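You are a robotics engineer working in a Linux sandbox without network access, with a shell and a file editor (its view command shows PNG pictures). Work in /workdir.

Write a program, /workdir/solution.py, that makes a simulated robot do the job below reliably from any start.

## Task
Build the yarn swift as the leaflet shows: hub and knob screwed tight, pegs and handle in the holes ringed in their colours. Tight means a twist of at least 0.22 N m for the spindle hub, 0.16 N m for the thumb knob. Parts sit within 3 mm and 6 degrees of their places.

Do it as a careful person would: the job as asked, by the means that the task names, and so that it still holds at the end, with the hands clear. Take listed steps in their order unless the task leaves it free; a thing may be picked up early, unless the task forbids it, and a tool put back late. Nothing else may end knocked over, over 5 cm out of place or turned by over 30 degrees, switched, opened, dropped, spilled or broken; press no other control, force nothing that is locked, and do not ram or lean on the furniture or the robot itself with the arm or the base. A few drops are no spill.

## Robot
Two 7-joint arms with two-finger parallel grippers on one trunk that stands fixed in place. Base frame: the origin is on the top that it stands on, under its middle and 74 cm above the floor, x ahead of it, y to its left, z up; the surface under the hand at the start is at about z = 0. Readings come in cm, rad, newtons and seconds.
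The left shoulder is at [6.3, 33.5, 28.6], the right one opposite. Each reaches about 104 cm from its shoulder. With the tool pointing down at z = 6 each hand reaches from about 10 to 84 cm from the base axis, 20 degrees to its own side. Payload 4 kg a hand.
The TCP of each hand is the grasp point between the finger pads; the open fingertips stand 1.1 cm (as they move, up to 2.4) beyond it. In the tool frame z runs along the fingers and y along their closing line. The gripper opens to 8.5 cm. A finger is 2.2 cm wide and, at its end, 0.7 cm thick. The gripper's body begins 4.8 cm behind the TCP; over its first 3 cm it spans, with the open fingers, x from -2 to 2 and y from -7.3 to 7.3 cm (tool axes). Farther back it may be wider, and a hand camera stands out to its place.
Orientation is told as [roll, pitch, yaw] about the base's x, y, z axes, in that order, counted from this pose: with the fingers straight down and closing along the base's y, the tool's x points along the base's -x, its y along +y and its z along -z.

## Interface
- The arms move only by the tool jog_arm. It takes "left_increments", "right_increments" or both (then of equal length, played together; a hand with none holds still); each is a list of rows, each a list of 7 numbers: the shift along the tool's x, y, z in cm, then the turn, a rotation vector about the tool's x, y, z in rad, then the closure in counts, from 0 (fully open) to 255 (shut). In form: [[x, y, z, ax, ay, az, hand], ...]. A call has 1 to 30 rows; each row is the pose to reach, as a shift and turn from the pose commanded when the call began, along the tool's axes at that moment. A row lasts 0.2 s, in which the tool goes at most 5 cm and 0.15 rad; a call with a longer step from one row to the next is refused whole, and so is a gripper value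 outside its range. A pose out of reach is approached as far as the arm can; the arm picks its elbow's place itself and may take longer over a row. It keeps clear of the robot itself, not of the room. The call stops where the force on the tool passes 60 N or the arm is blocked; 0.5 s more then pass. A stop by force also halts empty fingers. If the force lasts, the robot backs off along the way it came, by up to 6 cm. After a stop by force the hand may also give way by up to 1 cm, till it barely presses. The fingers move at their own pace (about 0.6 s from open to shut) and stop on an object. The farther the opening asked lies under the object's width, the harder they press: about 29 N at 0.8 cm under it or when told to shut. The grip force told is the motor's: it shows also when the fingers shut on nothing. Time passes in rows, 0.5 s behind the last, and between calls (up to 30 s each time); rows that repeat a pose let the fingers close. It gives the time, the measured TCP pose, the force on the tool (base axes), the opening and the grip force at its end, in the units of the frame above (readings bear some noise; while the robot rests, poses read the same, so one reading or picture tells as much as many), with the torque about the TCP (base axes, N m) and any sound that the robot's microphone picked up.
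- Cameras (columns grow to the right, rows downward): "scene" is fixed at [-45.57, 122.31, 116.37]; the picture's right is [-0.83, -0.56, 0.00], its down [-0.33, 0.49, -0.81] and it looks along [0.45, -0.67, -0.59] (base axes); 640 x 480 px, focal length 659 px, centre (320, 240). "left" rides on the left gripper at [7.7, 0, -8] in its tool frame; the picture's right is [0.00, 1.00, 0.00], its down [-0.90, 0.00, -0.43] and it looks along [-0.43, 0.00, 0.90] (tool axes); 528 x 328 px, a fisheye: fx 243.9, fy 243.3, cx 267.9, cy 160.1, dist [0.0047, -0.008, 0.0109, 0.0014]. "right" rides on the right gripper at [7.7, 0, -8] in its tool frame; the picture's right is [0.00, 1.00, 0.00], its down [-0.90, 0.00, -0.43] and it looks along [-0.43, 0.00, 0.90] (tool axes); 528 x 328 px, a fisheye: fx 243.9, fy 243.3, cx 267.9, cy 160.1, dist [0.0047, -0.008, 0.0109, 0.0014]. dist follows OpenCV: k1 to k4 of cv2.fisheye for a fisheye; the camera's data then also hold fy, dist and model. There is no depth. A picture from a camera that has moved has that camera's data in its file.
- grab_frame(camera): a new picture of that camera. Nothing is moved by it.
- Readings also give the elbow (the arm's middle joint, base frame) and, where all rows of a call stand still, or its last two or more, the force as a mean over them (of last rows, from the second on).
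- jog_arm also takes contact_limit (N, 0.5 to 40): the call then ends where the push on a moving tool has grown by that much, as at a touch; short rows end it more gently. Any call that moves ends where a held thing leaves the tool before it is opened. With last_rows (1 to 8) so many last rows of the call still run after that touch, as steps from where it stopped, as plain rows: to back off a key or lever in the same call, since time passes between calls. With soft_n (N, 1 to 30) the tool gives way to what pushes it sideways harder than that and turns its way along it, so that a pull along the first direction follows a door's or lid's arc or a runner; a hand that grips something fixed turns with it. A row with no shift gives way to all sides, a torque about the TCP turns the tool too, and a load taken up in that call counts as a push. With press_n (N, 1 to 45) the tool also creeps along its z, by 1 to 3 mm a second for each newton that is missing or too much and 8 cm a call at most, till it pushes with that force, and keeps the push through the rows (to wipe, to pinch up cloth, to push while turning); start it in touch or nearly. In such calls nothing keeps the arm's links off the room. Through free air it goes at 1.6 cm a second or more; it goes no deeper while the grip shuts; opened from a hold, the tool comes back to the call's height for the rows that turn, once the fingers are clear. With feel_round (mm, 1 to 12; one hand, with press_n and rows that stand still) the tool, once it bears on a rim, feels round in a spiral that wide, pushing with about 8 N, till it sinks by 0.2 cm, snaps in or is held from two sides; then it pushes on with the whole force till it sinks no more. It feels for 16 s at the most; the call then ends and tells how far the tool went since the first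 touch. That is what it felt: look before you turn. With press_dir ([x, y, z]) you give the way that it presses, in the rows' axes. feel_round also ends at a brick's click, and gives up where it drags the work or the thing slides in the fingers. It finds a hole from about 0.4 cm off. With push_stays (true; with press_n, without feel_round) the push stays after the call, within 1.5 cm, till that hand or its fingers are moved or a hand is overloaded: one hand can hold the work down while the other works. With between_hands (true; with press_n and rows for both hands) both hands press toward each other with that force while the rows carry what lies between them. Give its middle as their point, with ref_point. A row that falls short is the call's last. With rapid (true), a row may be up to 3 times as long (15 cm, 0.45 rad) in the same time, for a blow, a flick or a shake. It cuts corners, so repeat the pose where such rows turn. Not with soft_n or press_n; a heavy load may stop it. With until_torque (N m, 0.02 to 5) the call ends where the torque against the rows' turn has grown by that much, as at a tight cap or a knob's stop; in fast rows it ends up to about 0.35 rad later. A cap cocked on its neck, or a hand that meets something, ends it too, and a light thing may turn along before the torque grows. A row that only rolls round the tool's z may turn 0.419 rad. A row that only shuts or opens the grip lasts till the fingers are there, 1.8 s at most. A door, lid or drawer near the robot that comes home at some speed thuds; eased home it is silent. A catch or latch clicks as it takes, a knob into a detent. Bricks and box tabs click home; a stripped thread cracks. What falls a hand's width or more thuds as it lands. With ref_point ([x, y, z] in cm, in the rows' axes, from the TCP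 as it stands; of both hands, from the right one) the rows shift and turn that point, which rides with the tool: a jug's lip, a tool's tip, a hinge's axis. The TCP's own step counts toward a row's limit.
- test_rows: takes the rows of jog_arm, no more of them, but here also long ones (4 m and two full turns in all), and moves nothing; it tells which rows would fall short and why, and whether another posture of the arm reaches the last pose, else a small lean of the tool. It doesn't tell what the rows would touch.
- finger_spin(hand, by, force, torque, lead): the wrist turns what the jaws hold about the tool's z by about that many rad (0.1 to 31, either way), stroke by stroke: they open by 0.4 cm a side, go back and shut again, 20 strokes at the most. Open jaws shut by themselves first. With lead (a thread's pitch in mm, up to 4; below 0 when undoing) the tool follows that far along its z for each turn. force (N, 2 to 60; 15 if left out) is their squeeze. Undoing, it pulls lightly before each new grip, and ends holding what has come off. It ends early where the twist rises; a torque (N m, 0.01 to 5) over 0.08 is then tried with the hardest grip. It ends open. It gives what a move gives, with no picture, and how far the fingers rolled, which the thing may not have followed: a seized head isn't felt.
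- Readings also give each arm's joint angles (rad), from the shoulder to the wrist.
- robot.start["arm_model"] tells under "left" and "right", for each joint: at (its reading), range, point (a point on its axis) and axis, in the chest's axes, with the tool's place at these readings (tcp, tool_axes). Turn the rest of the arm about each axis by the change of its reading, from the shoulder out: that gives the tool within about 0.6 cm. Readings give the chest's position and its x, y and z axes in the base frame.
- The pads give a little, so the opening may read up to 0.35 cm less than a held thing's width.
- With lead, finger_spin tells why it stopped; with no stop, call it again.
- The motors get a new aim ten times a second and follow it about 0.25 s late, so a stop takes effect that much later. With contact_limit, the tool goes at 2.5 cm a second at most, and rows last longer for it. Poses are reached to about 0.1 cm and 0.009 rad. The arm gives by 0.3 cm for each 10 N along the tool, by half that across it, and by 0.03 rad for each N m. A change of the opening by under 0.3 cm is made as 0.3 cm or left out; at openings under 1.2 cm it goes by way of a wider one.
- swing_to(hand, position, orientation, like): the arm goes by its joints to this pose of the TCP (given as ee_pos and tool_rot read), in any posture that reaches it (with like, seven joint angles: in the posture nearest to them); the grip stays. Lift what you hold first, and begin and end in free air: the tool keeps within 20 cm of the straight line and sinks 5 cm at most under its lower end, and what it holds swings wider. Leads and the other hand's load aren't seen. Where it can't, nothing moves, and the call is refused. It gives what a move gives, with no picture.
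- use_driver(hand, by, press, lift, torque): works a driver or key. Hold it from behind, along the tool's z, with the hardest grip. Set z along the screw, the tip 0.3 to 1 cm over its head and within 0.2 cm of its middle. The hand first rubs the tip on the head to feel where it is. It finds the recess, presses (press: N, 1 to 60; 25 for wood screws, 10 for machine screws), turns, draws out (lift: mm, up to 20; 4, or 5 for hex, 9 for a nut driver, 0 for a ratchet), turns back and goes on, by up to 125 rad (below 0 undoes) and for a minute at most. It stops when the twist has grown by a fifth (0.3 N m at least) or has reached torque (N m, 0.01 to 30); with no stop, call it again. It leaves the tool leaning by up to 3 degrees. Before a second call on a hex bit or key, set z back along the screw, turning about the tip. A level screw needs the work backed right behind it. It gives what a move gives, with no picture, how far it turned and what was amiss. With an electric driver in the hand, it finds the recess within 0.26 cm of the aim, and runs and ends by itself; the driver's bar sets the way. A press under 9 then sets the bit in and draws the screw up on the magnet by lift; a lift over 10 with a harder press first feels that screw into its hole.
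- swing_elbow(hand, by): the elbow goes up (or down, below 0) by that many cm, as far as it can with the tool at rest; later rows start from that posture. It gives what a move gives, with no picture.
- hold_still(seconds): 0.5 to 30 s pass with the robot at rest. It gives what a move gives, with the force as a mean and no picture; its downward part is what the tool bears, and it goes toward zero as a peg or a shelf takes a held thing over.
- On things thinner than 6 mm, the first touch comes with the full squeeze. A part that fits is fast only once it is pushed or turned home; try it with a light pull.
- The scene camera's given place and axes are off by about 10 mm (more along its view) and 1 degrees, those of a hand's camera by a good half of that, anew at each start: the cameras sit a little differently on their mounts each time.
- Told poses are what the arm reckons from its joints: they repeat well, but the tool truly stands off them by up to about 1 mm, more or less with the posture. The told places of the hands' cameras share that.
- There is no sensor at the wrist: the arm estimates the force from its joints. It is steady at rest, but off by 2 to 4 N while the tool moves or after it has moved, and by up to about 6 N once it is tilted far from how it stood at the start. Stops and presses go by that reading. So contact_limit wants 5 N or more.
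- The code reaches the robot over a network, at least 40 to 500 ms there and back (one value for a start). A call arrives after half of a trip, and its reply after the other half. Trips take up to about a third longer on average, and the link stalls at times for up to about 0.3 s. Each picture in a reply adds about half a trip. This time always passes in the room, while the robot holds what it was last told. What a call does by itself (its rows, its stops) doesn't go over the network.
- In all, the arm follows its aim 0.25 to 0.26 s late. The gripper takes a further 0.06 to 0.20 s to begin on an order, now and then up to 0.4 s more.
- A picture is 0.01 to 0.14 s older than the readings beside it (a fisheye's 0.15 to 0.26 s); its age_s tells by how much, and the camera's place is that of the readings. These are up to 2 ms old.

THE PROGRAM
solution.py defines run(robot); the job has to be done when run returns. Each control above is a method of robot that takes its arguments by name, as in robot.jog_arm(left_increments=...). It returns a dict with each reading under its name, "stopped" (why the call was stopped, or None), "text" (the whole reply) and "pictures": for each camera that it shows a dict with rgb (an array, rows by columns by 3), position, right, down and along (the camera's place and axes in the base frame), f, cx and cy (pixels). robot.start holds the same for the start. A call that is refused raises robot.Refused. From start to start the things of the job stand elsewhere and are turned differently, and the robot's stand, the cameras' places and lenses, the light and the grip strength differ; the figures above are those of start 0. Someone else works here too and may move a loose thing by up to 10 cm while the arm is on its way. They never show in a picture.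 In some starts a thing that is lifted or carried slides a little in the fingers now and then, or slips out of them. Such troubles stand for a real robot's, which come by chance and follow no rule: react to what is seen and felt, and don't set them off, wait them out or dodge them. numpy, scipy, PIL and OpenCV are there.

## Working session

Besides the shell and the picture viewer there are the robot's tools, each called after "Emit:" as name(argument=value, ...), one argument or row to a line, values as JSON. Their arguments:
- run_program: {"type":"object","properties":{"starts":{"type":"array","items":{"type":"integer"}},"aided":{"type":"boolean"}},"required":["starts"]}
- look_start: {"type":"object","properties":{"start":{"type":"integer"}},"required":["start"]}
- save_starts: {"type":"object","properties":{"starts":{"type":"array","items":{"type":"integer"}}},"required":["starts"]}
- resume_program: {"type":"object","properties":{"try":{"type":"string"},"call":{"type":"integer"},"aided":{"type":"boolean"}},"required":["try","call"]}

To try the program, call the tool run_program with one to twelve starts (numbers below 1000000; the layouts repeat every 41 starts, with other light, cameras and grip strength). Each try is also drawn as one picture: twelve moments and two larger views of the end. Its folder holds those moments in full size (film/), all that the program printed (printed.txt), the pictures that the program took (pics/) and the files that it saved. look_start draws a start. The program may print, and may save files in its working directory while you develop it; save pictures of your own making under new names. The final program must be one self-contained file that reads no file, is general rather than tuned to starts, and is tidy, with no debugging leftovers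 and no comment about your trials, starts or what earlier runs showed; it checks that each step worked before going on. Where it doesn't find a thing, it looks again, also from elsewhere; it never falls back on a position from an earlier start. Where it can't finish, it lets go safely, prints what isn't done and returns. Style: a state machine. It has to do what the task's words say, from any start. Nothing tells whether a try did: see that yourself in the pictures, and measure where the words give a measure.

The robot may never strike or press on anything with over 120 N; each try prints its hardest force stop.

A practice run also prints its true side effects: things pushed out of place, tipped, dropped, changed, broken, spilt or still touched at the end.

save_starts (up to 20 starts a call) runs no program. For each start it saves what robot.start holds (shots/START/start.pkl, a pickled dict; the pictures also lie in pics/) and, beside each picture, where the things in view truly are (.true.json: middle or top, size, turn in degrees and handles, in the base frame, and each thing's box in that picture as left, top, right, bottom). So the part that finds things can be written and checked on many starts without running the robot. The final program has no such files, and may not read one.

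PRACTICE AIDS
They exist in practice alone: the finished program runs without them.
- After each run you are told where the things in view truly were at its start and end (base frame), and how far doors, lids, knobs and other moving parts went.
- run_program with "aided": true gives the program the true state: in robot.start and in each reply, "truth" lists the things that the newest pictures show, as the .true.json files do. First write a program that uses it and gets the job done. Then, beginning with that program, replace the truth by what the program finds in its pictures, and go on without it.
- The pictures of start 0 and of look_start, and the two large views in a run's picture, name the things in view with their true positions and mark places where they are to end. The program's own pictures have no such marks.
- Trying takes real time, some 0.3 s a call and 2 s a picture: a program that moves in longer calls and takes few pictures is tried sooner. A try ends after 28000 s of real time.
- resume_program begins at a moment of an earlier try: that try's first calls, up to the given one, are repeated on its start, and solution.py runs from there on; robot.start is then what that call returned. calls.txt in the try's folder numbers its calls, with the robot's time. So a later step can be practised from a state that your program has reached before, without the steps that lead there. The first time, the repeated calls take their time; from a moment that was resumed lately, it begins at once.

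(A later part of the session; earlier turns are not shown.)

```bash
        parts = sorted((part for part in scene.loose if part.name == step.part), key=lambda part: scene.room_of(part, FOOTPRINTS))
        blockers = scene.blockers(step)
        if self.shifts < 6 and any(self.choose_spot(part) for part in blockers):
            return State.PICK
        if any(scene.room_of(part, [step.part]) < -2.3 and (part.cloud[:, 2].max() > scene.place(step)[2, 3]) for part in blockers):
            raise Trouble(f"can't clear the place of the {step.part}")
        self.fitting = True
        if any(self.choose(part, scene.seats(step, part), step.thread > 0) for part in parts):
            return State.PICK
        neighbours = [other for other in scene.loose if other.name not in (step.part, "skein peg")
                      and norm(other.cloud[::3, None] - parts[0].cloud[::10]).min() < 6]
        if self.shifts < 10 and any(self.choose_spot(part) for part in parts[:1] + neighbours):
            return State.PICK
        parts[0].lose()
        raise Trouble(f"found no way to take the {step.part}")

    def choose_spot(self, part):
        """Plan to put the part somewhere else on the table."""
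        self.fitting = False
        can_stand = part.name != "skein peg" and (part.name != "winding handle" or part.upright)
        ways = [False] * can_stand + [True] * (part.shape.is_turned and not part.upright)
        found = any(self.choose(part, self.scene.spots(part, lying)) for lying in ways)
        self.shifts += found
        return found

    def choose(self, part, goals, straight=False, lifted=True):
        """Take the best move of the part to one of the goals for which the way is free and in reach."""
        scene = self.scene
        for move in itertools.islice(scene.moves(part, goals, self.hand, straight), 16):
            hand, grasp, place = move.hand, part.pose @ inverse(move.hold), move.goal @ inverse(move.hold)
            self.use(hand)
            approach = scene.route(hand, hand.here, hand.coordinates(shifted(grasp, UP * LOOK_HEIGHT)), move.opening)
            carry = approach and ([place] if not lifted else scene.route(
                hand, hand.coordinates(grasp), hand.coordinates(shifted(place, UP * LOOK_HEIGHT)), move.width, part, move.hold))
            note("   try", part.name, hand.side, DEV["cost"], "from", hand.coordinates(grasp), "to", hand.coordinates(place), "open", move.opening, bool(approach), bool(carry))  # dev
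            if carry and hand.reaches([*approach, *[grasp] * 3, *carry, *[place] * 3]):
                self.move = move
                return True
        return False

    def take(self):
        """Go over the move's part, look at it closely and grip it; says False if it has to be planned anew."""
        part, hand, hold, width, opening, _ = self.move
        scene = self.scene
        hand.open(opening)
        if not self.travel(hand, hand.coordinates(shifted(part.pose @ inverse(hold), UP * LOOK_HEIGHT))):
            raise Trouble(f"found no way to the {part.name}")
        before, view = part.pose, self.observe(part)
        if part in scene.built:
            self.track_swift()
        elif not self.lookout.confirm(part, view):
            self.lookout.lose_block() if part.hole is not None else part.lose()
            self.lookout.seek(self.views, 0.72)
            raise Trouble(f"the {part.name} isn't where it was")
        grasp = part.pose @ inverse(hold)
        if self.lookout.lost or norm(part.pose[:3, 3] - before[:3, 3]) > 1.5 or scene.shaft_gap(grasp, opening, scene.obstacles(part)) < 0.05:
            self.troubles += 0.3
            return False
        hand.follow([shifted(grasp, UP * (LOOK_HEIGHT - 1))])
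        short = hand.probe(grasp, 8, 0.5)
        if short > 0.3:
            part.lose() if part in scene.loose and part.hole is None else None
            raise Trouble(f"the fingers met something {short:.1f} cm above the {part.name}")
        note("   grasp off", hand.pose[:3, 3] - grasp[:3, 3])  # dev
        hand.grip(part, width)
        return True

    def pick(self):
        if not self.take():
            return State.PLAN
        hand = self.hand
        hand.hold = shifted(hand.hold, -np.array([0, apply(hand.hold, hand.load.shape.middle)[1], 0]))
        hand.follow([shifted(hand.pose, UP * 1.5)], 0.75)
        return State.CARRY

    def carry(self):
        """Bring the load over its goal."""
        hand, step = self.hand, self.todo[0]
        height = 2.5 + (step.entry - step.thread) * self.fitting
        if not self.travel(hand, hand.coordinates(shifted(self.move.goal @ inverse(hand.hold), UP * height))):
            raise Trouble(f"found no way to carry the {hand.load.name}")
        return State.INSERT if self.fitting and step.entry else State.SET_DOWN

    def measure_hold(self):
        hand = self.hand
        if not self.lookout.measure_hold(hand, self.observe(hand.load)):
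            raise Trouble(f"the {hand.load.name} isn't seen between the fingers")

    def aim(self, goals):
        """The tool pose that brings the load, as it is held now, to the nearest of the goals that has room."""
        hand, scene = self.hand, self.scene
        options = [(cost + 2 * norm(rotvec(inverse(hand.load.pose) @ move.goal)), move)
                   for cost, move in scene.goal_costs(self.move._replace(hold=hand.hold), goals)]
        obstacles = scene.obstacles(hand.load)
        for _, move in sorted(options, key=lambda option: option[0]):
            if scene.drop_room(move, obstacles) < np.inf:
                self.move = move
                return move.goal @ inverse(move.hold)
        return None

    def approach(self, tool, height):
        """Hold the load at that height above its goal."""
        hand, above = self.hand, shifted(tool, UP * height)
        change = inverse(hand.pose) @ above
        if norm(rotvec(change)) < 0.1 and norm(change[:3, 3]) < 4:
            hand.follow([pose(np.r_[above[:2, 3], max(above[2, 3], hand.pose[2, 3] - 1)], above[:3, :3]), above], 1.0)
        elif not self.travel(hand, hand.coordinates(above)):
            raise Trouble(f"found no way to bring the {hand.load.name} into line")

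    def let_go(self):
        hand = self.hand
        hand.open(self.move.width + 1.0)
        hand.follow([shifted(hand.pose, UP * 1.0), shifted(hand.pose, UP * LOOK_HEIGHT)], 2.0)

    def set_down(self):
        """Lower the load onto the table, let go of it and see where it stands."""
        hand, part, goal = self.hand, self.hand.load, self.move.goal
        self.measure_hold()
        if self.lookout.lost:
            note("   something is gone")  # dev
        if part.shape.is_turned:
            rotation = righted(part.pose, np.pi / 2 * (goal[2, 2] < 0.7))
            middle = apply(goal, part.shape.middle)
            goals = [(0.0, resting(part.shape, turn(UP * yaw) @ rotation, *middle[:2])) for yaw in deg(np.arange(0, 360, 30))]
        else:
            goals = [(0.0, goal)]
        tool = self.aim(goals)
        if tool is None:
            tool = shifted(hand.pose, -UP * part.cloud[:, 2].min())
        self.approach(tool, 1.2)
        short = hand.probe(shifted(tool, -UP * 0.6), 5.5, 0.2) - 0.6
        note("   set down", short)  # dev
        if short > 1.0:
            raise Trouble(f"the {part.name} met something {short:.1f} cm above the table")
        self.let_go()
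        part.pose = shifted(part.pose, -UP * part.cloud[:, 2].min())
        part.pose = resting(part.shape, self.move.goal[:3, :3], *part.middle[:2])
        if not self.lookout.confirm(part, self.observe(part)):
            part.lose()
            self.lookout.seek(self.views, 0.72)
        elif self.fitting:
            self.build_in(part)
            self.scene.site = part.pose
        return State.PLAN

    def insert(self):
        """Line the load up with its place, seen in one picture with it, and lower it there by feel."""
        hand, part, step, scene = self.hand, self.hand.load, self.todo[0], self.scene
        way_in = step.entry - step.thread
        for attempt in range(3):
            for height in (way_in + 0.8, way_in + 0.3):
                self.measure_hold()
                self.track_swift()
                seats = scene.seats(step, part)
                tool = self.aim(seats if part.shape.is_turned else [min(seats, key=lambda seat: abs(wrap(azimuth(seat[1][:, 0]) - part.yaw)))])
                if tool is None or step.thread and tool[2, 2] > -0.975:
                    raise Trouble(f"the {part.name} has turned too far in the fingers")
                self.approach(tool, height)
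            note("   over", (hand.pose[:3, 3] - tool[:3, 3]))  # dev
            short = self.lower(tool, step)
            if short < 0.35:
                return State.SCREW if step.thread else State.CHECK
            hand.follow([shifted(hand.pose, UP * (way_in + 1.5 - short))], 0.7)
        raise Trouble(f"the {part.name} doesn't go into its place")

    def lower(self, tool, step):
        """Lower the load by touch, feeling round where it bears on a rim; returns how far it stays above its place."""
        hand = self.hand
        short = hand.probe(shifted(tool, -UP * 0.7), 5.5, 0.25) - 0.7
        note("   lowered", short, hand.reading("ft_force"))  # dev
        for _ in range(2):
            if short > 0.25:
                hand.jog(hand.rows([hand.pose] * 5), press_n=7, feel_round=3, press_dir=list(-hand.pose[2, :3]))
                short = hand.pose[2, 3] - tool[2, 3]
                note("   felt", short, hand.pose[:2, 3] - tool[:2, 3])  # dev
        return short

    def screw(self):
        """Turn the part down its thread stroke by stroke, pressing so that the foot stays put, and tighten it."""
        hand, part, step = self.hand, self.hand.load, self.todo[0]
        seat, axis = self.scene.place(step), part.pose[:3, 3]
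        width, low, _ = GRIPS[part.name]
        turned = 0.0
        while turned < 2 * np.pi * (10 * step.thread + 5):
            angle = min(STROKE, hand.here[3] - TWIST_LOW)
            before = hand.here[3]
            stop = self.stroke(angle, until_torque=0.25) if angle > 0.3 else None
            turned += before - hand.here[3]
            note("   stroke", np.degrees(before - hand.here[3]), "turns", turned / 2 / np.pi, "at", hand.pose[:3, 3], hand.reading("ft_force"), hand.reading("torque"), hand.opening)  # dev
            if stop and self.tighten(step):
                return State.CHECK
            height = seat[2, 3] + max(0.0, step.thread - 0.1 * turned / (2 * np.pi)) + low + fingertip(width)
            self.regrip(height, width)
        raise Trouble(f"the {part.name} doesn't get tight")

    def stroke(self, angle, press=PRESS, **options):
        """Turn the load clockwise about its upright axis, pressing down."""
        hand = self.hand
        axis = pose(hand.load.pose[:3, 3])
        count = int(angle / ROW_TURN) + 1
        poses = [axis @ flat_pose(0, 0, 0, -angle * k / count) @ inverse(axis) @ hand.pose for k in range(1, count + 1)]
        return hand.jog(hand.rows(poses), press_n=press, press_dir=list(-hand.pose[2, :3]), **options)

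    def regrip(self, height, width):
        """Let go, roll back by whole eighths of a turn and grip again, straight from above."""
        hand, part = self.hand, self.hand.load
        hand.open(width + 1.3)
        yaw = tool_angles(hand.pose)[0]
        hand.follow([tool_pose((*part.pose[:2, 3], height), yaw)], 0.5)
        back = deg(45) * int((TWIST_HIGH - hand.here[3]) / deg(45))
        count = int(back / 0.41) + 1
        hand.jog([[0, 0, 0, 0, 0, -back * k / count, hand.closure] for k in range(1, count + 1)])
        hand.grip(part, width)
        part.pose = pose((*hand.pose[:2, 3], height - fingertip(width) - GRIPS[part.name][1]), righted(part.pose))
        hand.hold = inverse(hand.pose) @ part.pose

    def tighten(self, step):
        hand = self.hand
        for k in range(10):
            if hand.here[3] < TWIST_LOW:
                return False
            self.stroke(0.08)
            if DEV["truth"] and k % 2: hand.look(); note("      ", [(t["name"][:5], t["yaw"], t["centre"][2]) for t in DEV["truth"] if t["name"] in (step.part, "studded foot bar", "lower arm")])  # dev
            note("   tighten", hand.pose[:3, 3], hand.reading("ft_force"), hand.reading("torque"))  # dev
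            if hand.reading("torque")[2] > 2 * step.tight:
                return True
        return False

    def check(self):
        """Let go, and see that the part sits in its place."""
        part, step, scene = self.hand.load, self.todo[0], self.scene
        self.let_go()
        self.observe(part)
        self.track_swift()
        place = scene.place(step)
        if not part.shape.is_turned:
            place = place @ flat_pose(0, 0, 0, np.pi * (abs(wrap(azimuth(place[:, 0]) - part.yaw)) > np.pi / 2))
        height = self.lookout.height_over(part, place, self.views)
        if height is None:
            part.lose()
            raise Trouble(f"the {part.name} isn't in its place")
        if height > 0.28:
            raise Trouble(f"the {part.name} sits {height:.1f} cm too high")
        part.pose = flat_pose(*place[:3, 3], part.yaw)
        self.build_in(part)
        return State.PLAN

    # ------------------------------------------------------------ the end

    def inspect(self):
        """Look at the whole swift from two sides: are the pegs and the handle in, and the arms over the foot bars?"""
        scene = self.scene
        hand = self.nearest_hand(scene.site[:3, 3])
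        self.use(hand)
        hand.open(1.2)
        self.views = [hand.look() for twist in self.sweep(hand, deg([110, 230])) if self.hover(hand, scene.site[:3, 3], 30, twist)]
        self.track_swift()
        for part in scene.built[8:]:
            score, sight = likeness(part, self.views, scene.things)
            note("   inspect", part.name, score, sight)  # dev
            if sight > 0.3 and score < 0.35:
                scene.built.remove(part)
                scene.loose.append(part)
                self.todo.append(part.step)
                part.lose()
        if self.todo:
            raise Trouble("something has come out of its hole")
        note("   askew", np.degrees(self.askew))  # dev
        if abs(self.askew) > deg(2.5) and self.shifts < 8:
            return State.ALIGN
        self.park(hand)
        return State.DONE

    @property
    def askew(self):
        return wrap(self.scene.part("lower arm").yaw - self.scene.built[0].yaw, np.pi)

    def align(self):
        """Turn the arms about the spindle till they lie over the foot bars."""
        scene = self.scene
        self.shifts += 1

        def turned_by(angle):
            return scene.site @ flat_pose(0, 0, 0, angle) @ inverse(scene.site)

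        arms = [scene.part(name) for name in ("lower arm", "upper arm")]
        angle = np.clip(-self.askew, -0.4, 0.4)
        if not any(self.choose(arm, [(0.0, turned_by(angle) @ arm.pose)], lifted=False) for arm in arms):
            raise Trouble("found no way to turn the arms")
        if self.take():
            hand, angle = self.hand, np.clip(-self.askew, -0.4, 0.4)
            hand.load = None
            hand.follow([turned_by(angle * k / 8) @ hand.pose for k in range(1, 9)])
            self.lookout.move_swift(self.lookout.riders("lower arm") + self.lookout.riders("upper arm"), turned_by(angle))
            self.let_go()
        return State.PLAN

    # ------------------------------------------------------------ when something goes wrong

    def recover(self):
        """Put down what is held, or else get clear and look again."""
        hand = self.hand
        if hand is None:
            return State.SURVEY
        if hand.load:
            part, self.fitting = hand.load, False
            hand.probe(shifted(hand.pose, UP * 5), 15, 0.5)
            lying = part.shape.is_turned and (part.name == "skein peg" or part.pose[2, 2] < 0.5)
            if self.aim(self.scene.spots(part, lying)) is not None:
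                return State.CARRY
            raise Trouble(f"found no place to put the {part.name} down")
        if hand.opening > 0.45 and hand.closure == SHUT:
            hand.open(hand.opening + 1.0)
        hand.probe(shifted(hand.pose, UP * np.clip(16 - hand.pose[2, 3], 0, LOOK_HEIGHT)), 15, 0.5)
        return State.SEARCH

    def give_up(self):
        """Lower what is held till it rests, let go of it, and draw back."""
        hand = self.hand
        if hand and hand.load:
            hand.probe(shifted(hand.pose, -UP * hand.load.cloud[:, 2].min()), 6, 0.5)
            self.let_go()
        if hand:
            self.park(hand)
        return State.DONE


def run(robot):
    DEV["log"] = open("log.txt", "w")  # dev
    try: Builder(robot).run()  # dev
    except Exception: import traceback; note(traceback.format_exc()); print(traceback.format_exc()[-600:])  # dev
    import pickle; pickle.dump(DEV["pics"], open("out.pkl", "wb")); return  # dev
    Builder(robot).run()
E
cat > dev/build.sh <<'E'
#!/bin/bash
# build.sh [final]
cd /workdir; if [ "$1" = final ]; then cat src/[a-h]_*.py | grep -v '# dev$' > solution.py; else cat src/[a-h]_*.py > solution.py; fi
python3 -m pyflakes solution.py 2>/dev/null | head; python3 -m py_compile solution.py; wc -l solution.py
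E
chmod +x dev/build.sh; dev/build.sh; df -h /workdir | tail -1
```

```text
2023 solution.py
/dev/vda        252G  1.8G   80G   3% /
```

Emit:
run_program(
  starts=[0,3,12,28],
  aided=true,
)

```text
start 0: the program ran to its end; ended at 77 s after 37 calls; force stops 0; side effects: none; picture: runs/018_start0/film.png
truly, at the start (base frame, cm): studded foot bar middle [25.3, -2.8, 2.1], turned -14.0 degrees; cross foot bar middle [31.9, 12.0, 1.4], turned -162.0 degrees; bearing ring middle [50.9, 36.4, 0.4], turned 87.0 degrees; bearing ring middle [17.7, 36.9, 0.4], turned 12.0 degrees; lower arm middle [35.7, 29.6, 1.1], turned 179.0 degrees; upper arm middle [28.6, -20.1, 1.1], turned -16.0 degrees; skein peg middle [28.7, -31.2, 5.8], turned 2.0 degrees; skein peg middle [33.2, -31.1, 5.8], turned 2.0 degrees; skein peg middle [37.7, -30.9, 5.8], turned 2.0 degrees; skein peg middle [42.2, -30.8, 5.8], turned 2.0 degrees; winding handle middle [17.9, -33.0, 2.7], turned 123.0 degrees; spindle hub middle [40.5, 43.2, 1.8], turned 40.0 degrees; thumb knob middle [24.0, -41.6, 1.2], turned 84.0 degrees; yarn swift leaflet middle [65.6, 1.3, 13.3], turned -87.0 degrees; peg block middle [33.2, -31.1, 1.2], turned -88.0 degrees
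truly, at the end (base frame, cm): studded foot bar middle [25.3, -2.8, 2.1], turned -14.0 degrees; cross foot bar middle [31.9, 12.0, 1.4], turned -162.0 degrees; bearing ring middle [50.9, 36.4, 0.4], turned 87.0 degrees; bearing ring middle [17.7, 36.9, 0.4], turned 12.0 degrees; lower arm middle [35.7, 29.6, 1.1], turned 179.0 degrees; upper arm middle [28.6, -20.1, 1.1], turned -16.0 degrees; skein peg middle [28.7, -31.2, 5.8], turned 2.0 degrees; skein peg middle [33.2, -31.1, 5.8], turned 2.0 degrees; skein peg middle [37.7, -30.9, 5.8], turned 2.0 degrees; skein peg middle [42.2, -30.8, 5.8], turned 2.0 degrees; winding handle middle [17.9, -33.0, 2.7], turned 123.0 degrees; spindle hub middle [40.5, 43.2, 1.8], turned 40.0 degrees; thumb knob middle [24.0, -41.6, 1.2], turned 84.0 degrees; peg block middle [33.2, -31.1, 1.2], turned -88.0 degrees; yarn swift leaflet middle [65.6, 1.3, 13.3], turned -87.0 degrees
Traceback (most recent call last):
  File "solution.py", line 2020, in run
    try: Builder(robot).run()  # dev
         ~~~~~~~~~~~~~~~~~~^^
  File "solution.py", line 1544, in run
    state = getattr(self, state.name.lower())()
  File "solution.py", line 1650, in search
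    points = [self.scene.site[:3, 3]] * self.swift_lost + points + SEARCH_POINTS
              ~~~~~~~~~~~~~~~^^^^^^^
TypeError: 'NoneType' object is not subscriptable

start 3: the program ran to its end; ended at 61 s after 37 calls; force stops 0; side effects: none; picture: runs/018_start3/film.png
truly, at the start (base frame, cm): studded foot bar middle [32.8, -0.3, 2.1], turned -84.0 degrees; cross foot bar middle [45.5, 0.8, 1.4], turned 113.0 degrees; bearing ring middle [13.3, 38.7, 0.4], turned -152.0 degrees; bearing ring middle [20.7, 5.5, 0.4], turned 118.0 degrees; lower arm middle [25.0, 19.7, 1.1], turned 176.0 degrees; upper arm middle [44.5, -22.7, 1.1], turned -3.0 degrees; skein peg middle [30.0, -33.0, 5.8], turned 0.0 degrees; skein peg middle [34.5, -33.0, 5.8], turned 0.0 degrees; skein peg middle [39.0, -33.0, 5.8], turned 0.0 degrees; skein peg middle [43.5, -33.0, 5.8], turned 0.0 degrees; winding handle middle [42.8, -15.0, 2.7], turned 73.0 degrees; spindle hub middle [24.7, 32.0, 1.8], turned -92.0 degrees; thumb knob middle [34.4, -42.1, 1.2], turned -72.0 degrees; yarn swift leaflet middle [65.4, 3.9, 13.3], turned -92.0 degrees; peg block middle [34.5, -33.0, 1.2], turned -90.0 degrees
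truly, at the end (base frame, cm): studded foot bar middle [32.8, -0.3, 2.1], turned -84.0 degrees; cross foot bar middle [45.5, 0.8, 1.4], turned 113.0 degrees; bearing ring middle [13.3, 38.7, 0.4], turned -152.0 degrees; bearing ring middle [20.7, 5.5, 0.4], turned 118.0 degrees; lower arm middle [25.0, 19.7, 1.1], turned 176.0 degrees; upper arm middle [44.5, -22.7, 1.1], turned -3.0 degrees; skein peg middle [30.0, -33.0, 5.8], turned 0.0 degrees; skein peg middle [34.5, -33.0, 5.8], turned 0.0 degrees; skein peg middle [39.0, -33.0, 5.8], turned 0.0 degrees; skein peg middle [43.5, -33.0, 5.8], turned 0.0 degrees; winding handle middle [42.8, -15.0, 2.7], turned 73.0 degrees; spindle hub middle [24.7, 32.0, 1.8], turned -92.0 degrees; thumb knob middle [34.4, -42.1, 1.2], turned -72.0 degrees; peg block middle [34.5, -33.0, 1.2], turned -90.0 degrees; yarn swift leaflet middle [65.4, 3.9, 13.3], turned -92.0 degrees
Traceback (most recent call last):
  File "solution.py", line 2020, in run
    try: Builder(robot).run()  # dev
         ~~~~~~~~~~~~~~~~~~^^
  File "solution.py", line 1544, in run
    state = getattr(self, state.name.lower())()
  File "solution.py", line 1650, in search
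    points = [self.scene.site[:3, 3]] * self.swift_lost + points + SEARCH_POINTS
              ~~~~~~~~~~~~~~~^^^^^^^
TypeError: 'NoneType' object is not subscriptable

start 12: the program ran to its end; ended at 242 s after 81 calls; force stops 0; side effects: none; picture: runs/018_start12/film.png
truly, at the start (base frame, cm): studded foot bar middle [30.7, 4.8, 2.1], turned 165.0 degrees; cross foot bar middle [39.2, 20.5, 1.4], turned -8.0 degrees; bearing ring middle [45.4, 29.9, 0.4], turned -88.0 degrees; bearing ring middle [30.6, 31.9, 0.4], turned 162.0 degrees; lower arm middle [32.3, 38.9, 1.1], turned 1.0 degrees; upper arm middle [29.5, -11.9, 1.1], turned -168.0 degrees; skein peg middle [29.3, -25.3, 5.8], turned -20.0 degrees; skein peg middle [33.5, -26.8, 5.8], turned -20.0 degrees; skein peg middle [37.7, -28.3, 5.8], turned -20.0 degrees; skein peg middle [42.0, -29.8, 5.8], turned -20.0 degrees; winding handle middle [48.8, -29.5, 2.7], turned -127.0 degrees; spindle hub middle [21.8, 49.2, 1.8], turned -6.0 degrees; thumb knob middle [16.0, -27.5, 1.2], turned -68.0 degrees; peg block middle [33.5, -26.8, 1.2], turned -110.0 degrees; yarn swift leaflet middle [64.8, 5.8, 13.3], turned -93.0 degrees
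truly, at the end (base frame, cm): studded foot bar middle [30.7, 4.8, 2.1], turned 165.0 degrees; cross foot bar middle [39.2, 20.5, 1.4], turned -8.0 degrees; bearing ring middle [45.4, 29.9, 0.4], turned -88.0 degrees; bearing ring middle [30.6, 31.9, 0.4], turned 162.0 degrees; lower arm middle [32.3, 38.9, 1.1], turned 1.0 degrees; upper arm middle [29.5, -11.9, 1.1], turned -168.0 degrees; skein peg middle [29.3, -25.3, 5.8], turned -20.0 degrees; skein peg middle [33.5, -26.8, 5.8], turned -20.0 degrees; skein peg middle [37.7, -28.3, 5.8], turned -20.0 degrees; skein peg middle [42.0, -29.8, 5.8], turned -20.0 degrees; winding handle middle [48.8, -29.5, 2.7], turned -127.0 degrees; spindle hub middle [21.8, 49.2, 1.8], turned -6.0 degrees; thumb knob middle [16.0, -27.5, 1.2], turned -68.0 degrees; peg block middle [33.5, -26.8, 1.2], turned -110.0 degrees
CALIBRATE: found no way to park the right hand
CALIBRATE: found no way to park the right hand
The leaflet isn't seen.
CALIBRATE: found no way to park the right hand
CALIBRATE: found no way to park the right hand
CALIBRATE: found no way to park the right hand
CALIBRATE: found no way to park the right hand
The leaflet isn't seen.
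CALIBRATE: found no way to park the right hand
CALIBRATE: found no way to park the right hand
CALIBRATE: found no way to park the right hand
Not done: studded foot bar, cross foot bar, spindle hub, bearing ring, lower arm, upper arm, bearing ring, thumb knob, skein peg, skein peg, skein peg, skein peg, winding handle

start 28: the program ran to its end; ended at 199 s after 81 calls; force stops 0; side effects: none; picture: runs/018_start28/film.png
truly, at the start (base frame, cm): studded foot bar middle [36.7, 19.6, 2.1], turned -140.0 degrees; cross foot bar middle [29.4, 56.3, 1.4], turned 42.0 degrees; bearing ring middle [54.3, 50.5, 0.4], turned 96.0 degrees; bearing ring middle [47.9, 44.6, 0.4], turned 41.0 degrees; lower arm middle [32.5, 38.8, 1.1], turned -1.0 degrees; upper arm middle [28.9, -12.2, 1.1], turned -2.0 degrees; skein peg middle [26.1, -21.2, 5.8], turned -4.0 degrees; skein peg middle [30.6, -21.6, 5.8], turned -4.0 degrees; skein peg middle [35.1, -21.9, 5.8], turned -4.0 degrees; skein peg middle [39.6, -22.2, 5.8], turned -4.0 degrees; winding handle middle [33.3, -27.3, 2.7], turned 61.0 degrees; spindle hub middle [15.7, 12.7, 1.8], turned 14.0 degrees; thumb knob middle [35.0, -1.8, 1.2], turned 142.0 degrees; yarn swift leaflet middle [59.8, 13.4, 13.3], turned -88.0 degrees; peg block middle [30.6, -21.6, 1.2], turned -94.0 degrees
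truly, at the end (base frame, cm): studded foot bar middle [36.7, 19.6, 2.1], turned -140.0 degrees; cross foot bar middle [29.4, 56.3, 1.4], turned 42.0 degrees; bearing ring middle [54.3, 50.5, 0.4], turned 96.0 degrees; bearing ring middle [47.9, 44.6, 0.4], turned 41.0 degrees; lower arm middle [32.5, 38.8, 1.1], turned -1.0 degrees; upper arm middle [28.9, -12.2, 1.1], turned -2.0 degrees; skein peg middle [26.1, -21.2, 5.8], turned -4.0 degrees; skein peg middle [30.6, -21.6, 5.8], turned -4.0 degrees; skein peg middle [35.1, -21.9, 5.8], turned -4.0 degrees; skein peg middle [39.6, -22.2, 5.8], turned -4.0 degrees; winding handle middle [33.3, -27.3, 2.7], turned 61.0 degrees; spindle hub middle [15.7, 12.7, 1.8], turned 14.0 degrees; thumb knob middle [35.0, -1.8, 1.2], turned 142.0 degrees; yarn swift leaflet middle [59.8, 13.4, 13.3], turned -88.0 degrees; peg block middle [30.6, -21.6, 1.2], turned -94.0 degrees
CALIBRATE: found no way to park the right hand
CALIBRATE: found no way to park the right hand
CALIBRATE: found no way to park the right hand
CALIBRATE: found no way to park the right hand
The leaflet isn't seen.
CALIBRATE: found no way to park the right hand
CALIBRATE: found no way to park the right hand
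CALIBRATE: found no way to park the right hand
The leaflet isn't seen.
CALIBRATE: found no way to park the right hand
The leaflet isn't seen.
CALIBRATE: found no way to park the right hand
Not done: studded foot bar, cross foot bar, spindle hub, bearing ring, lower arm, upper arm, bearing ring, thumb knob, skein peg, skein peg, skein peg, skein peg, winding handle
```

```bash
cd /workdir; ls; wc -l src/*; cat dev/build.sh; cat src/a_head.py src/b_shapes.py
```

```text
__pycache__
dev
pics
runs
shots
solution.py
src
start0
    98 src/a_head.py
   188 src/b_shapes.py
   278 src/c_vision.py
   182 src/d_find.py
   169 src/e_hand.py
   395 src/f_plan.py
   199 src/g_watch.py
   514 src/h_build.py
  2023 total
#!/bin/bash
# build.sh [final]
cd /workdir; if [ "$1" = final ]; then cat src/[a-h]_*.py | grep -v '# dev$' > solution.py; else cat src/[a-h]_*.py > solution.py; fi
python3 -m pyflakes solution.py 2>/dev/null | head; python3 -m py_compile solution.py; wc -l solution.py
"""Builds the yarn swift.

A state machine (class Builder) surveys the table with the hand cameras, calibrates them, chooses a
building site and then fetches, fits and checks one part after the other in the leaflet's order.
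Lengths are in cm, angles in rad, forces in N and torques in N m; poses are 4 x 4 matrices in the base frame.
"""
import enum
import heapq
import itertools
from typing import NamedTuple

import cv2
import numpy as np
from scipy.spatial.transform import Rotation

deg = np.radians
UP = np.array([0.0, 0.0, 1.0])
TOOL_DOWN = np.diag([-1.0, 1.0, -1.0])
np.set_printoptions(precision=2, suppress=True, linewidth=200)  # dev
DEV = {"log": None, "trace": False, "t": 0, "pics": [], "truth": None}  # dev
def note(*a): print(f"{DEV['t']:6.1f}", *[round(float(k), 2) if isinstance(k, (float, np.floating)) else k for k in a], file=DEV["log"], flush=True)  # dev
def trace(*a): DEV["trace"] and note(*a)  # dev


class Trouble(Exception):
    """A step did not go as planned; the state machine looks again and retries."""


# ---------------------------------------------------------------- poses

def turn(vector):
    return Rotation.from_rotvec(vector).as_matrix()


def rotvec(matrix):
    return Rotation.from_matrix(matrix[:3, :3]).as_rotvec()


def pose(position=(0, 0, 0), rotation=np.eye(3)):
    T = np.eye(4)
    T[:3, :3], T[:3, 3] = rotation, position
    return T


def flat_pose(x, y, z=0.0, yaw=0.0):
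    c, s = np.cos(yaw), np.sin(yaw)
    return np.array([[c, -s, 0, x], [s, c, 0, y], [0, 0, 1, z], [0, 0, 0, 1.0]])


def inverse(T):
    return pose(-T[:3, :3].T @ T[:3, 3], T[:3, :3].T)


def shifted(T, offset):
    return pose(T[:3, 3] + offset, T[:3, :3])


def apply(T, points):
    return points @ T[:3, :3].T + T[:3, 3]


def heading(angle):
    return np.array([np.cos(angle), np.sin(angle), 0.0])


def azimuth(vector):
    return np.arctan2(vector[1], vector[0])


def wrap(angle, period=2 * np.pi):
    return (angle + period / 2) % period - period / 2


def norm(vector):
    return np.linalg.norm(vector, axis=-1)


def tool_pose(position, yaw, lean=0.0, bank=0.0):
    """The tool pointing down, its camera looking along yaw; lean > 0 lays the hand over away from its camera."""
    return pose(position, turn(UP * yaw) @ turn([bank, lean, 0]) @ TOOL_DOWN)


def tool_angles(T):
    """Yaw, lean and bank of a tool pose: the inverse of tool_pose."""
    M = T[:3, :3] @ TOOL_DOWN
    axis = np.cross(M[2], UP)
    swing = axis * np.arctan2(norm(axis), M[2, 2]) / max(norm(axis), 1e-9)
    return azimuth((M @ turn(-swing))[:, 0]), swing[1], swing[0]

def truth(*parts):  # dev
    out = []  # dev
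    for part in parts if DEV["truth"] else ():  # dev
        c = [t for t in DEV["truth"] if t["name"] == part.name]  # dev
        if c and part.pose is not None:  # dev
            m = apply(part.pose, SHAPES[part.name].middle); t = min(c, key=lambda t: norm(m - t["centre"]))  # dev
            yaw = "" if part.shape.is_turned else f"y{np.degrees(wrap(part.yaw - deg(t['yaw']), np.pi / 2)):.1f}"  # dev
            out.append(f"[{part.name.split()[0]} {m - t['centre']} {yaw} tilt {np.degrees(np.arccos(np.clip(part.pose[2, 2], -1, 1))):.1f}/{t['tilt']}]")  # dev
    return " ".join(out)  # dev

# ---------------------------------------------------------------- shapes

BLUE, BROWN, TAN, YELLOW, GREEN, TEAL, RED, GREY, DARK, MINT, STEEL, HIDDEN, NOTHING = range(13)


class Solid:
    """A convex piece of one colour, spanned between two polygons of equal corner count."""

    def __init__(self, bottom, top, colour):
        n = len(bottom)
        self.colour = colour
        self.corners = np.vstack([bottom, top]).astype(float)
        self.low, self.high = self.corners.min(0), self.corners.max(0)
        self.centre = (self.low + self.high) / 2
        self.radius = norm(self.corners - self.centre).max()
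        i, j = np.arange(n), (np.arange(n) + 1) % n
        faces = np.vstack([np.c_[i, j, j + n], [[0, 1, 2], [n, n + 1, n + 2]]])
        a, b, c = (self.corners[faces[:, k]] for k in range(3))
        normals = np.cross(b - a, c - a)
        normals *= (np.sign(np.sum(normals * (a - self.centre), 1)) / norm(normals))[:, None]
        self.normals, self.offsets = normals, np.sum(normals * a, 1)
        self.edges = np.vstack([np.c_[i, j], np.c_[i + n, j + n], np.c_[j, j + n]])
        self.edge_faces = np.vstack([np.c_[i, np.full(n, n)], np.c_[i, np.full(n, n + 1)], np.c_[i, j]])
        self.is_mark = (self.high - self.low).min() < 0.05

    def hit(self, origin, rays):
        """How far along each unit ray the solid begins; inf where the ray misses it."""
        distance = np.full(len(rays), np.inf)
        to_centre = self.centre - origin
        near = np.flatnonzero(to_centre @ to_centre - np.maximum(rays @ to_centre, 0) ** 2 < self.radius ** 2)
        if len(near):
            slope = rays[near] @ self.normals.T
            t = (self.offsets - self.normals @ origin) / np.where(np.abs(slope) < 1e-9, 1e-9, slope)
            enter = np.where(slope <= -1e-9, t, -np.inf).max(1)
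            leave = np.where(slope > -1e-9, t, np.inf).min(1)
            distance[near] = np.where((enter < leave) & (enter > 0), enter, np.inf)
        return distance

    def outline(self, eye, spacing):
        """Points on the silhouette as seen from eye, an angle of spacing apart, with their outward directions."""
        front = self.normals @ eye > self.offsets
        edges = self.edges[front[self.edge_faces[:, 0]] != front[self.edge_faces[:, 1]]]
        start, along = self.corners[edges[:, 0]], self.corners[edges[:, 1]] - self.corners[edges[:, 0]]
        sight = start + along / 2 - eye
        seen_length = np.cumsum(norm(np.cross(along, sight)) / norm(sight) ** 2)
        if not len(edges):
            return start, along
        steps = np.interp(np.arange(spacing / 2, seen_length[-1], spacing), np.r_[0, seen_length], np.arange(len(edges) + 1))
        index = steps.astype(int)
        points = start[index] + along[index] * (steps - index)[:, None]
        outward = np.cross(along[index], points - eye)
        return points, outward * (np.sign(np.sum(outward * (points - self.centre), 1)) / norm(outward))[:, None]

    def skin(self, spacing):
        """Points all over the surface, about spacing apart."""
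        axes = [np.linspace(a, b, int((b - a) / spacing) + 2) for a, b in zip(self.low, self.high)]
        points = np.stack(np.meshgrid(*axes), -1).reshape(-1, 3)
        height = points @ self.normals.T - self.offsets
        face, outside = height.argmax(1), height.max(1)
        return (points - self.normals[face] * outside[:, None])[np.abs(outside) < 0.55 * spacing]


def box(x, y, z, colour):
    square = [(x[0], y[0]), (x[1], y[0]), (x[1], y[1]), (x[0], y[1])]
    return Solid(np.c_[square, [z[0]] * 4], np.c_[square, [z[1]] * 4], colour)


def turned(profile, colour, x=0.0, sides=24):
    """The solids of a turned shape, given as (height, radius) pairs, about an upright axis through x."""
    angles = (np.arange(sides) + 0.5) * 2 * np.pi / sides
    rims = [np.c_[x + r * np.cos(angles), r * np.sin(angles), np.full(sides, z)] for z, r in profile]
    return [Solid(a, b, colour) for a, b in zip(rims, rims[1:]) if b[0, 2] != a[0, 2]]


def mark(x, z, radius, colour, layer=1):
    """A painted disc, or the mouth of a hole, on a level face; a negative layer puts it on an underside."""
    return turned([(z, radius), (z + 0.004 * layer, radius)], colour, x)


def notched_bar(length, width, height, notch_up, colour):
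    y, gap = (-width / 2, width / 2), width / 2 + 0.05
    web = (0, height / 2) if notch_up else (height / 2, height)
    return [box((-length / 2, -gap), y, (0, height), colour), box((gap, length / 2), y, (0, height), colour),
            box((-gap, gap), y, web, colour)]


def swift_arm(notch_up, colour):
    solids = notched_bar(40, 3, ARM_HEIGHT, notch_up, colour) + mark(0, 1.1 if notch_up else ARM_HEIGHT, 0.41, DARK)
    solids += mark(0, 0 if notch_up else 1.1, 0.41, DARK, -1)
    for side in (-1, 1):
        solids += mark(side * PEG_HOLE, ARM_HEIGHT, 1.17, GREEN) + mark(side * PEG_HOLE, ARM_HEIGHT, 0.6, colour, 2)
        for x in (9.5, PEG_HOLE, 15.5):
            solids += mark(side * x, ARM_HEIGHT, 0.5, DARK, 3)
    return solids


class Shape:
    """What one kind of thing looks like. Its origin is the middle of its underside; a bar lies along x."""

    def __init__(self, solids, is_turned=False, skin_spacing=0.6):
        self.solids, self.is_turned = solids, is_turned
        self.colour = solids[0].colour
        self.bulk = [solid for solid in solids if not solid.is_mark]
        self.corners = np.vstack([solid.corners for solid in self.bulk])
        self.size = np.ptp(self.corners, axis=0)
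        self.middle = self.corners.min(0) + self.size / 2
        self.cloud = np.vstack([solid.skin(skin_spacing) for solid in self.bulk])
        self.boxes = np.array([[solid.low, solid.high] for solid in self.bulk])


FOOT_HEIGHT, HUB_HEIGHT, RING_HEIGHT, ARM_HEIGHT = 2.7, 3.0, 0.8, 2.2
STUD_TOP, SPINDLE_LENGTH, TENON = 4.1, 8.0, 1.3
PEG_HOLE, HANDLE_HOLE, BLOCK_HOLES, BLOCK_HEIGHT = 12.5, 18.5, (-9.0, -4.5, 0.0, 4.5, 9.0), 2.4
PEG_PROFILE = np.array([(0, 0.45), (TENON, 0.45), (TENON, 0.7), (8.2, 0.7), (8.6, 0.9), (9.1, 0.9), (9.4, 0.5)])

SHAPES = {
    "studded foot bar": Shape(notched_bar(26, 3.6, FOOT_HEIGHT, True, BROWN) + turned([(1.35, 0.38), (STUD_TOP, 0.38)], STEEL)),
    "cross foot bar": Shape(notched_bar(26, 3.6, FOOT_HEIGHT, False, BROWN) + mark(0, FOOT_HEIGHT, 0.43, DARK)
                            + mark(0, 1.35, 0.43, DARK, -1)),
    "lower arm": Shape(swift_arm(True, TAN)),
    "upper arm": Shape(swift_arm(False, YELLOW) + mark(HANDLE_HOLE, ARM_HEIGHT, 1.17, RED)
                       + mark(HANDLE_HOLE, ARM_HEIGHT, 0.6, YELLOW, 2) + mark(HANDLE_HOLE, ARM_HEIGHT, 0.5, DARK, 3)),
    "spindle hub": Shape(turned([(0, 1.79), (HUB_HEIGHT, 1.79)], TAN) + mark(0, 0, 0.43, DARK, -1)
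                         + turned([(HUB_HEIGHT, 0.37), (SPINDLE_LENGTH, 0.37)], STEEL), True),
    "bearing ring": Shape(turned([(0, 1.55), (RING_HEIGHT, 1.55)], GREY) + mark(0, RING_HEIGHT, 0.42, DARK)
                          + mark(0, 0, 0.42, DARK, -1), True),
    "thumb knob": Shape(turned([(0, 1.84), (1.8, 1.84), (2.3, 1.4)], TEAL, sides=8) + mark(0, 0, 0.43, DARK, -1), True),
    "skein peg": Shape(turned(PEG_PROFILE, GREEN), True),
    "winding handle": Shape(turned([(0, 0.45), (TENON, 0.45), (TENON, 0.7), (2.5, 0.85), (3.7, 1.1), (4.8, 0.95), (5.3, 0.5)], RED), True),
    "peg block": Shape([box((-11.2, 11.2), (-2.2, 2.2), (0, BLOCK_HEIGHT), BROWN)]
                       + [solid for x in BLOCK_HOLES for solid in mark(x, BLOCK_HEIGHT, 0.5, DARK)]),
    "leaflet": Shape([Solid([(-9.65, -21, 0), (9.65, -21, 0), (9.65, 21, 0), (-9.65, 21, 0)],
                            [(3.2, -21, 26.5), (4.0, -21, 26.5), (4.0, 21, 26.5), (3.2, 21, 26.5)], GREY)], skin_spacing=1.5),
    "arm base": Shape(turned([(0, 4.7), (22, 4.7), (24, 5.6), (36, 5.6)], GREY, sides=16), True, skin_spacing=1.5),
    "trunk": Shape(turned([(0, 5.2), (8, 5.2)], GREY, sides=16) + [box((-14, 4.5), (-4.5, 4.5), (7.5, 10.5), DARK),
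                                                                   box((-14, 2), (-3, 3), (10.5, 40), DARK)], skin_spacing=1.5),
}


def filled_block(holes):
    """The peg block and the pegs that stand in it, as one shape."""
    pegs = [solid for x in holes for solid in turned(PEG_PROFILE + (BLOCK_HEIGHT - TENON, 0), GREEN, x, sides=12)]
    return Shape(SHAPES["peg block"].solids + pegs, skin_spacing=1.5)


def fingertip(opening):
    """How far the fingertips stand beyond the TCP."""
    return np.interp(opening, [1.7, 3.25, 4.4, 5.9, 7.3, 8.5], [2.41, 2.34, 2.19, 1.9, 1.55, 1.12])


def gripper_boxes(opening):
    """The gripper, its camera and the wrist as boxes (low and high corner) in the tool frame."""
    half, tip = opening / 2, fingertip(opening)
    finger = [[(-1.1, half, tip - 0.8), (1.1, half + 0.75, tip)],
              [(-1.1, half, tip - 4.0), (1.1, half + 1.4, tip - 0.6)],
              [(-1.9, half - 0.2, tip - 6.0), (1.9, half + 3.0, tip - 3.9)],
              [(-1.9, half / 2, -6.5), (1.9, min(7.3, half + 4.7), tip - 5.5)]]
    mirrored = [[(x0, -y1, z0), (x1, -y0, z1)] for (x0, y0, z0), (x1, y1, z1) in finger]
    body = [[(-2.0, -7.3, -10.0), (2.0, 7.3, -4.8)], [(-3.8, -4.3, -16.0), (3.8, 4.3, -7.8)],
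            [(3.0, -2.2, -13.0), (10.0, 2.2, -7.4)], [(-4.7, -4.9, -36.0), (9.0, 4.9, -14.0)]]
    return np.array(finger + mirrored + body)


def finger_solids(opening):
    """What the hand's own camera sees of the gripper, in the tool frame."""
    def level(side, x, inner, outer, z):
        return [(-x, side * inner, z), (x, side * inner, z), (x, side * outer, z), (-x, side * outer, z)]

    half, tip = opening / 2, fingertip(opening)
    pieces = [((1.13, half - 0.03, half + 0.9, tip), (1.13, half - 0.03, half + 1.5, tip - 3.9)),
              ((1.95, half - 0.05, half + 1.3, tip - 4.1), (1.95, 0.4 + half / 5, 2.2 + half / 4, -7.2)),
              ((1.3, half + 0.5, half + 2.9, tip - 4.0), (1.3, 3.0, 7.0, -7.0))]
    return [box((-1.6, 1.6), (-3.0, 3.0), (-7.0, -4.8), HIDDEN)] + [
        Solid(level(side, *low), level(side, *high), HIDDEN) for side in (-1, 1) for low, high in pieces]


def cast(eye, rays, bodies):
    """Distance, colour and solid (as its id) of what each unit ray meets first; bodies are (solids, pose) pairs."""
    distance, colour, which = np.full(len(rays), np.inf), np.full(len(rays), NOTHING), np.zeros(len(rays), np.int64)
    for solids, T in bodies:
        origin, local_rays = (eye - T[:3, 3]) @ T[:3, :3], rays @ T[:3, :3]
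        for solid in solids:
            t = solid.hit(origin, local_rays)
            nearer = t < distance
            distance[nearer], colour[nearer], which[nearer] = t[nearer], solid.colour, id(solid)
    return distance, colour, which
```

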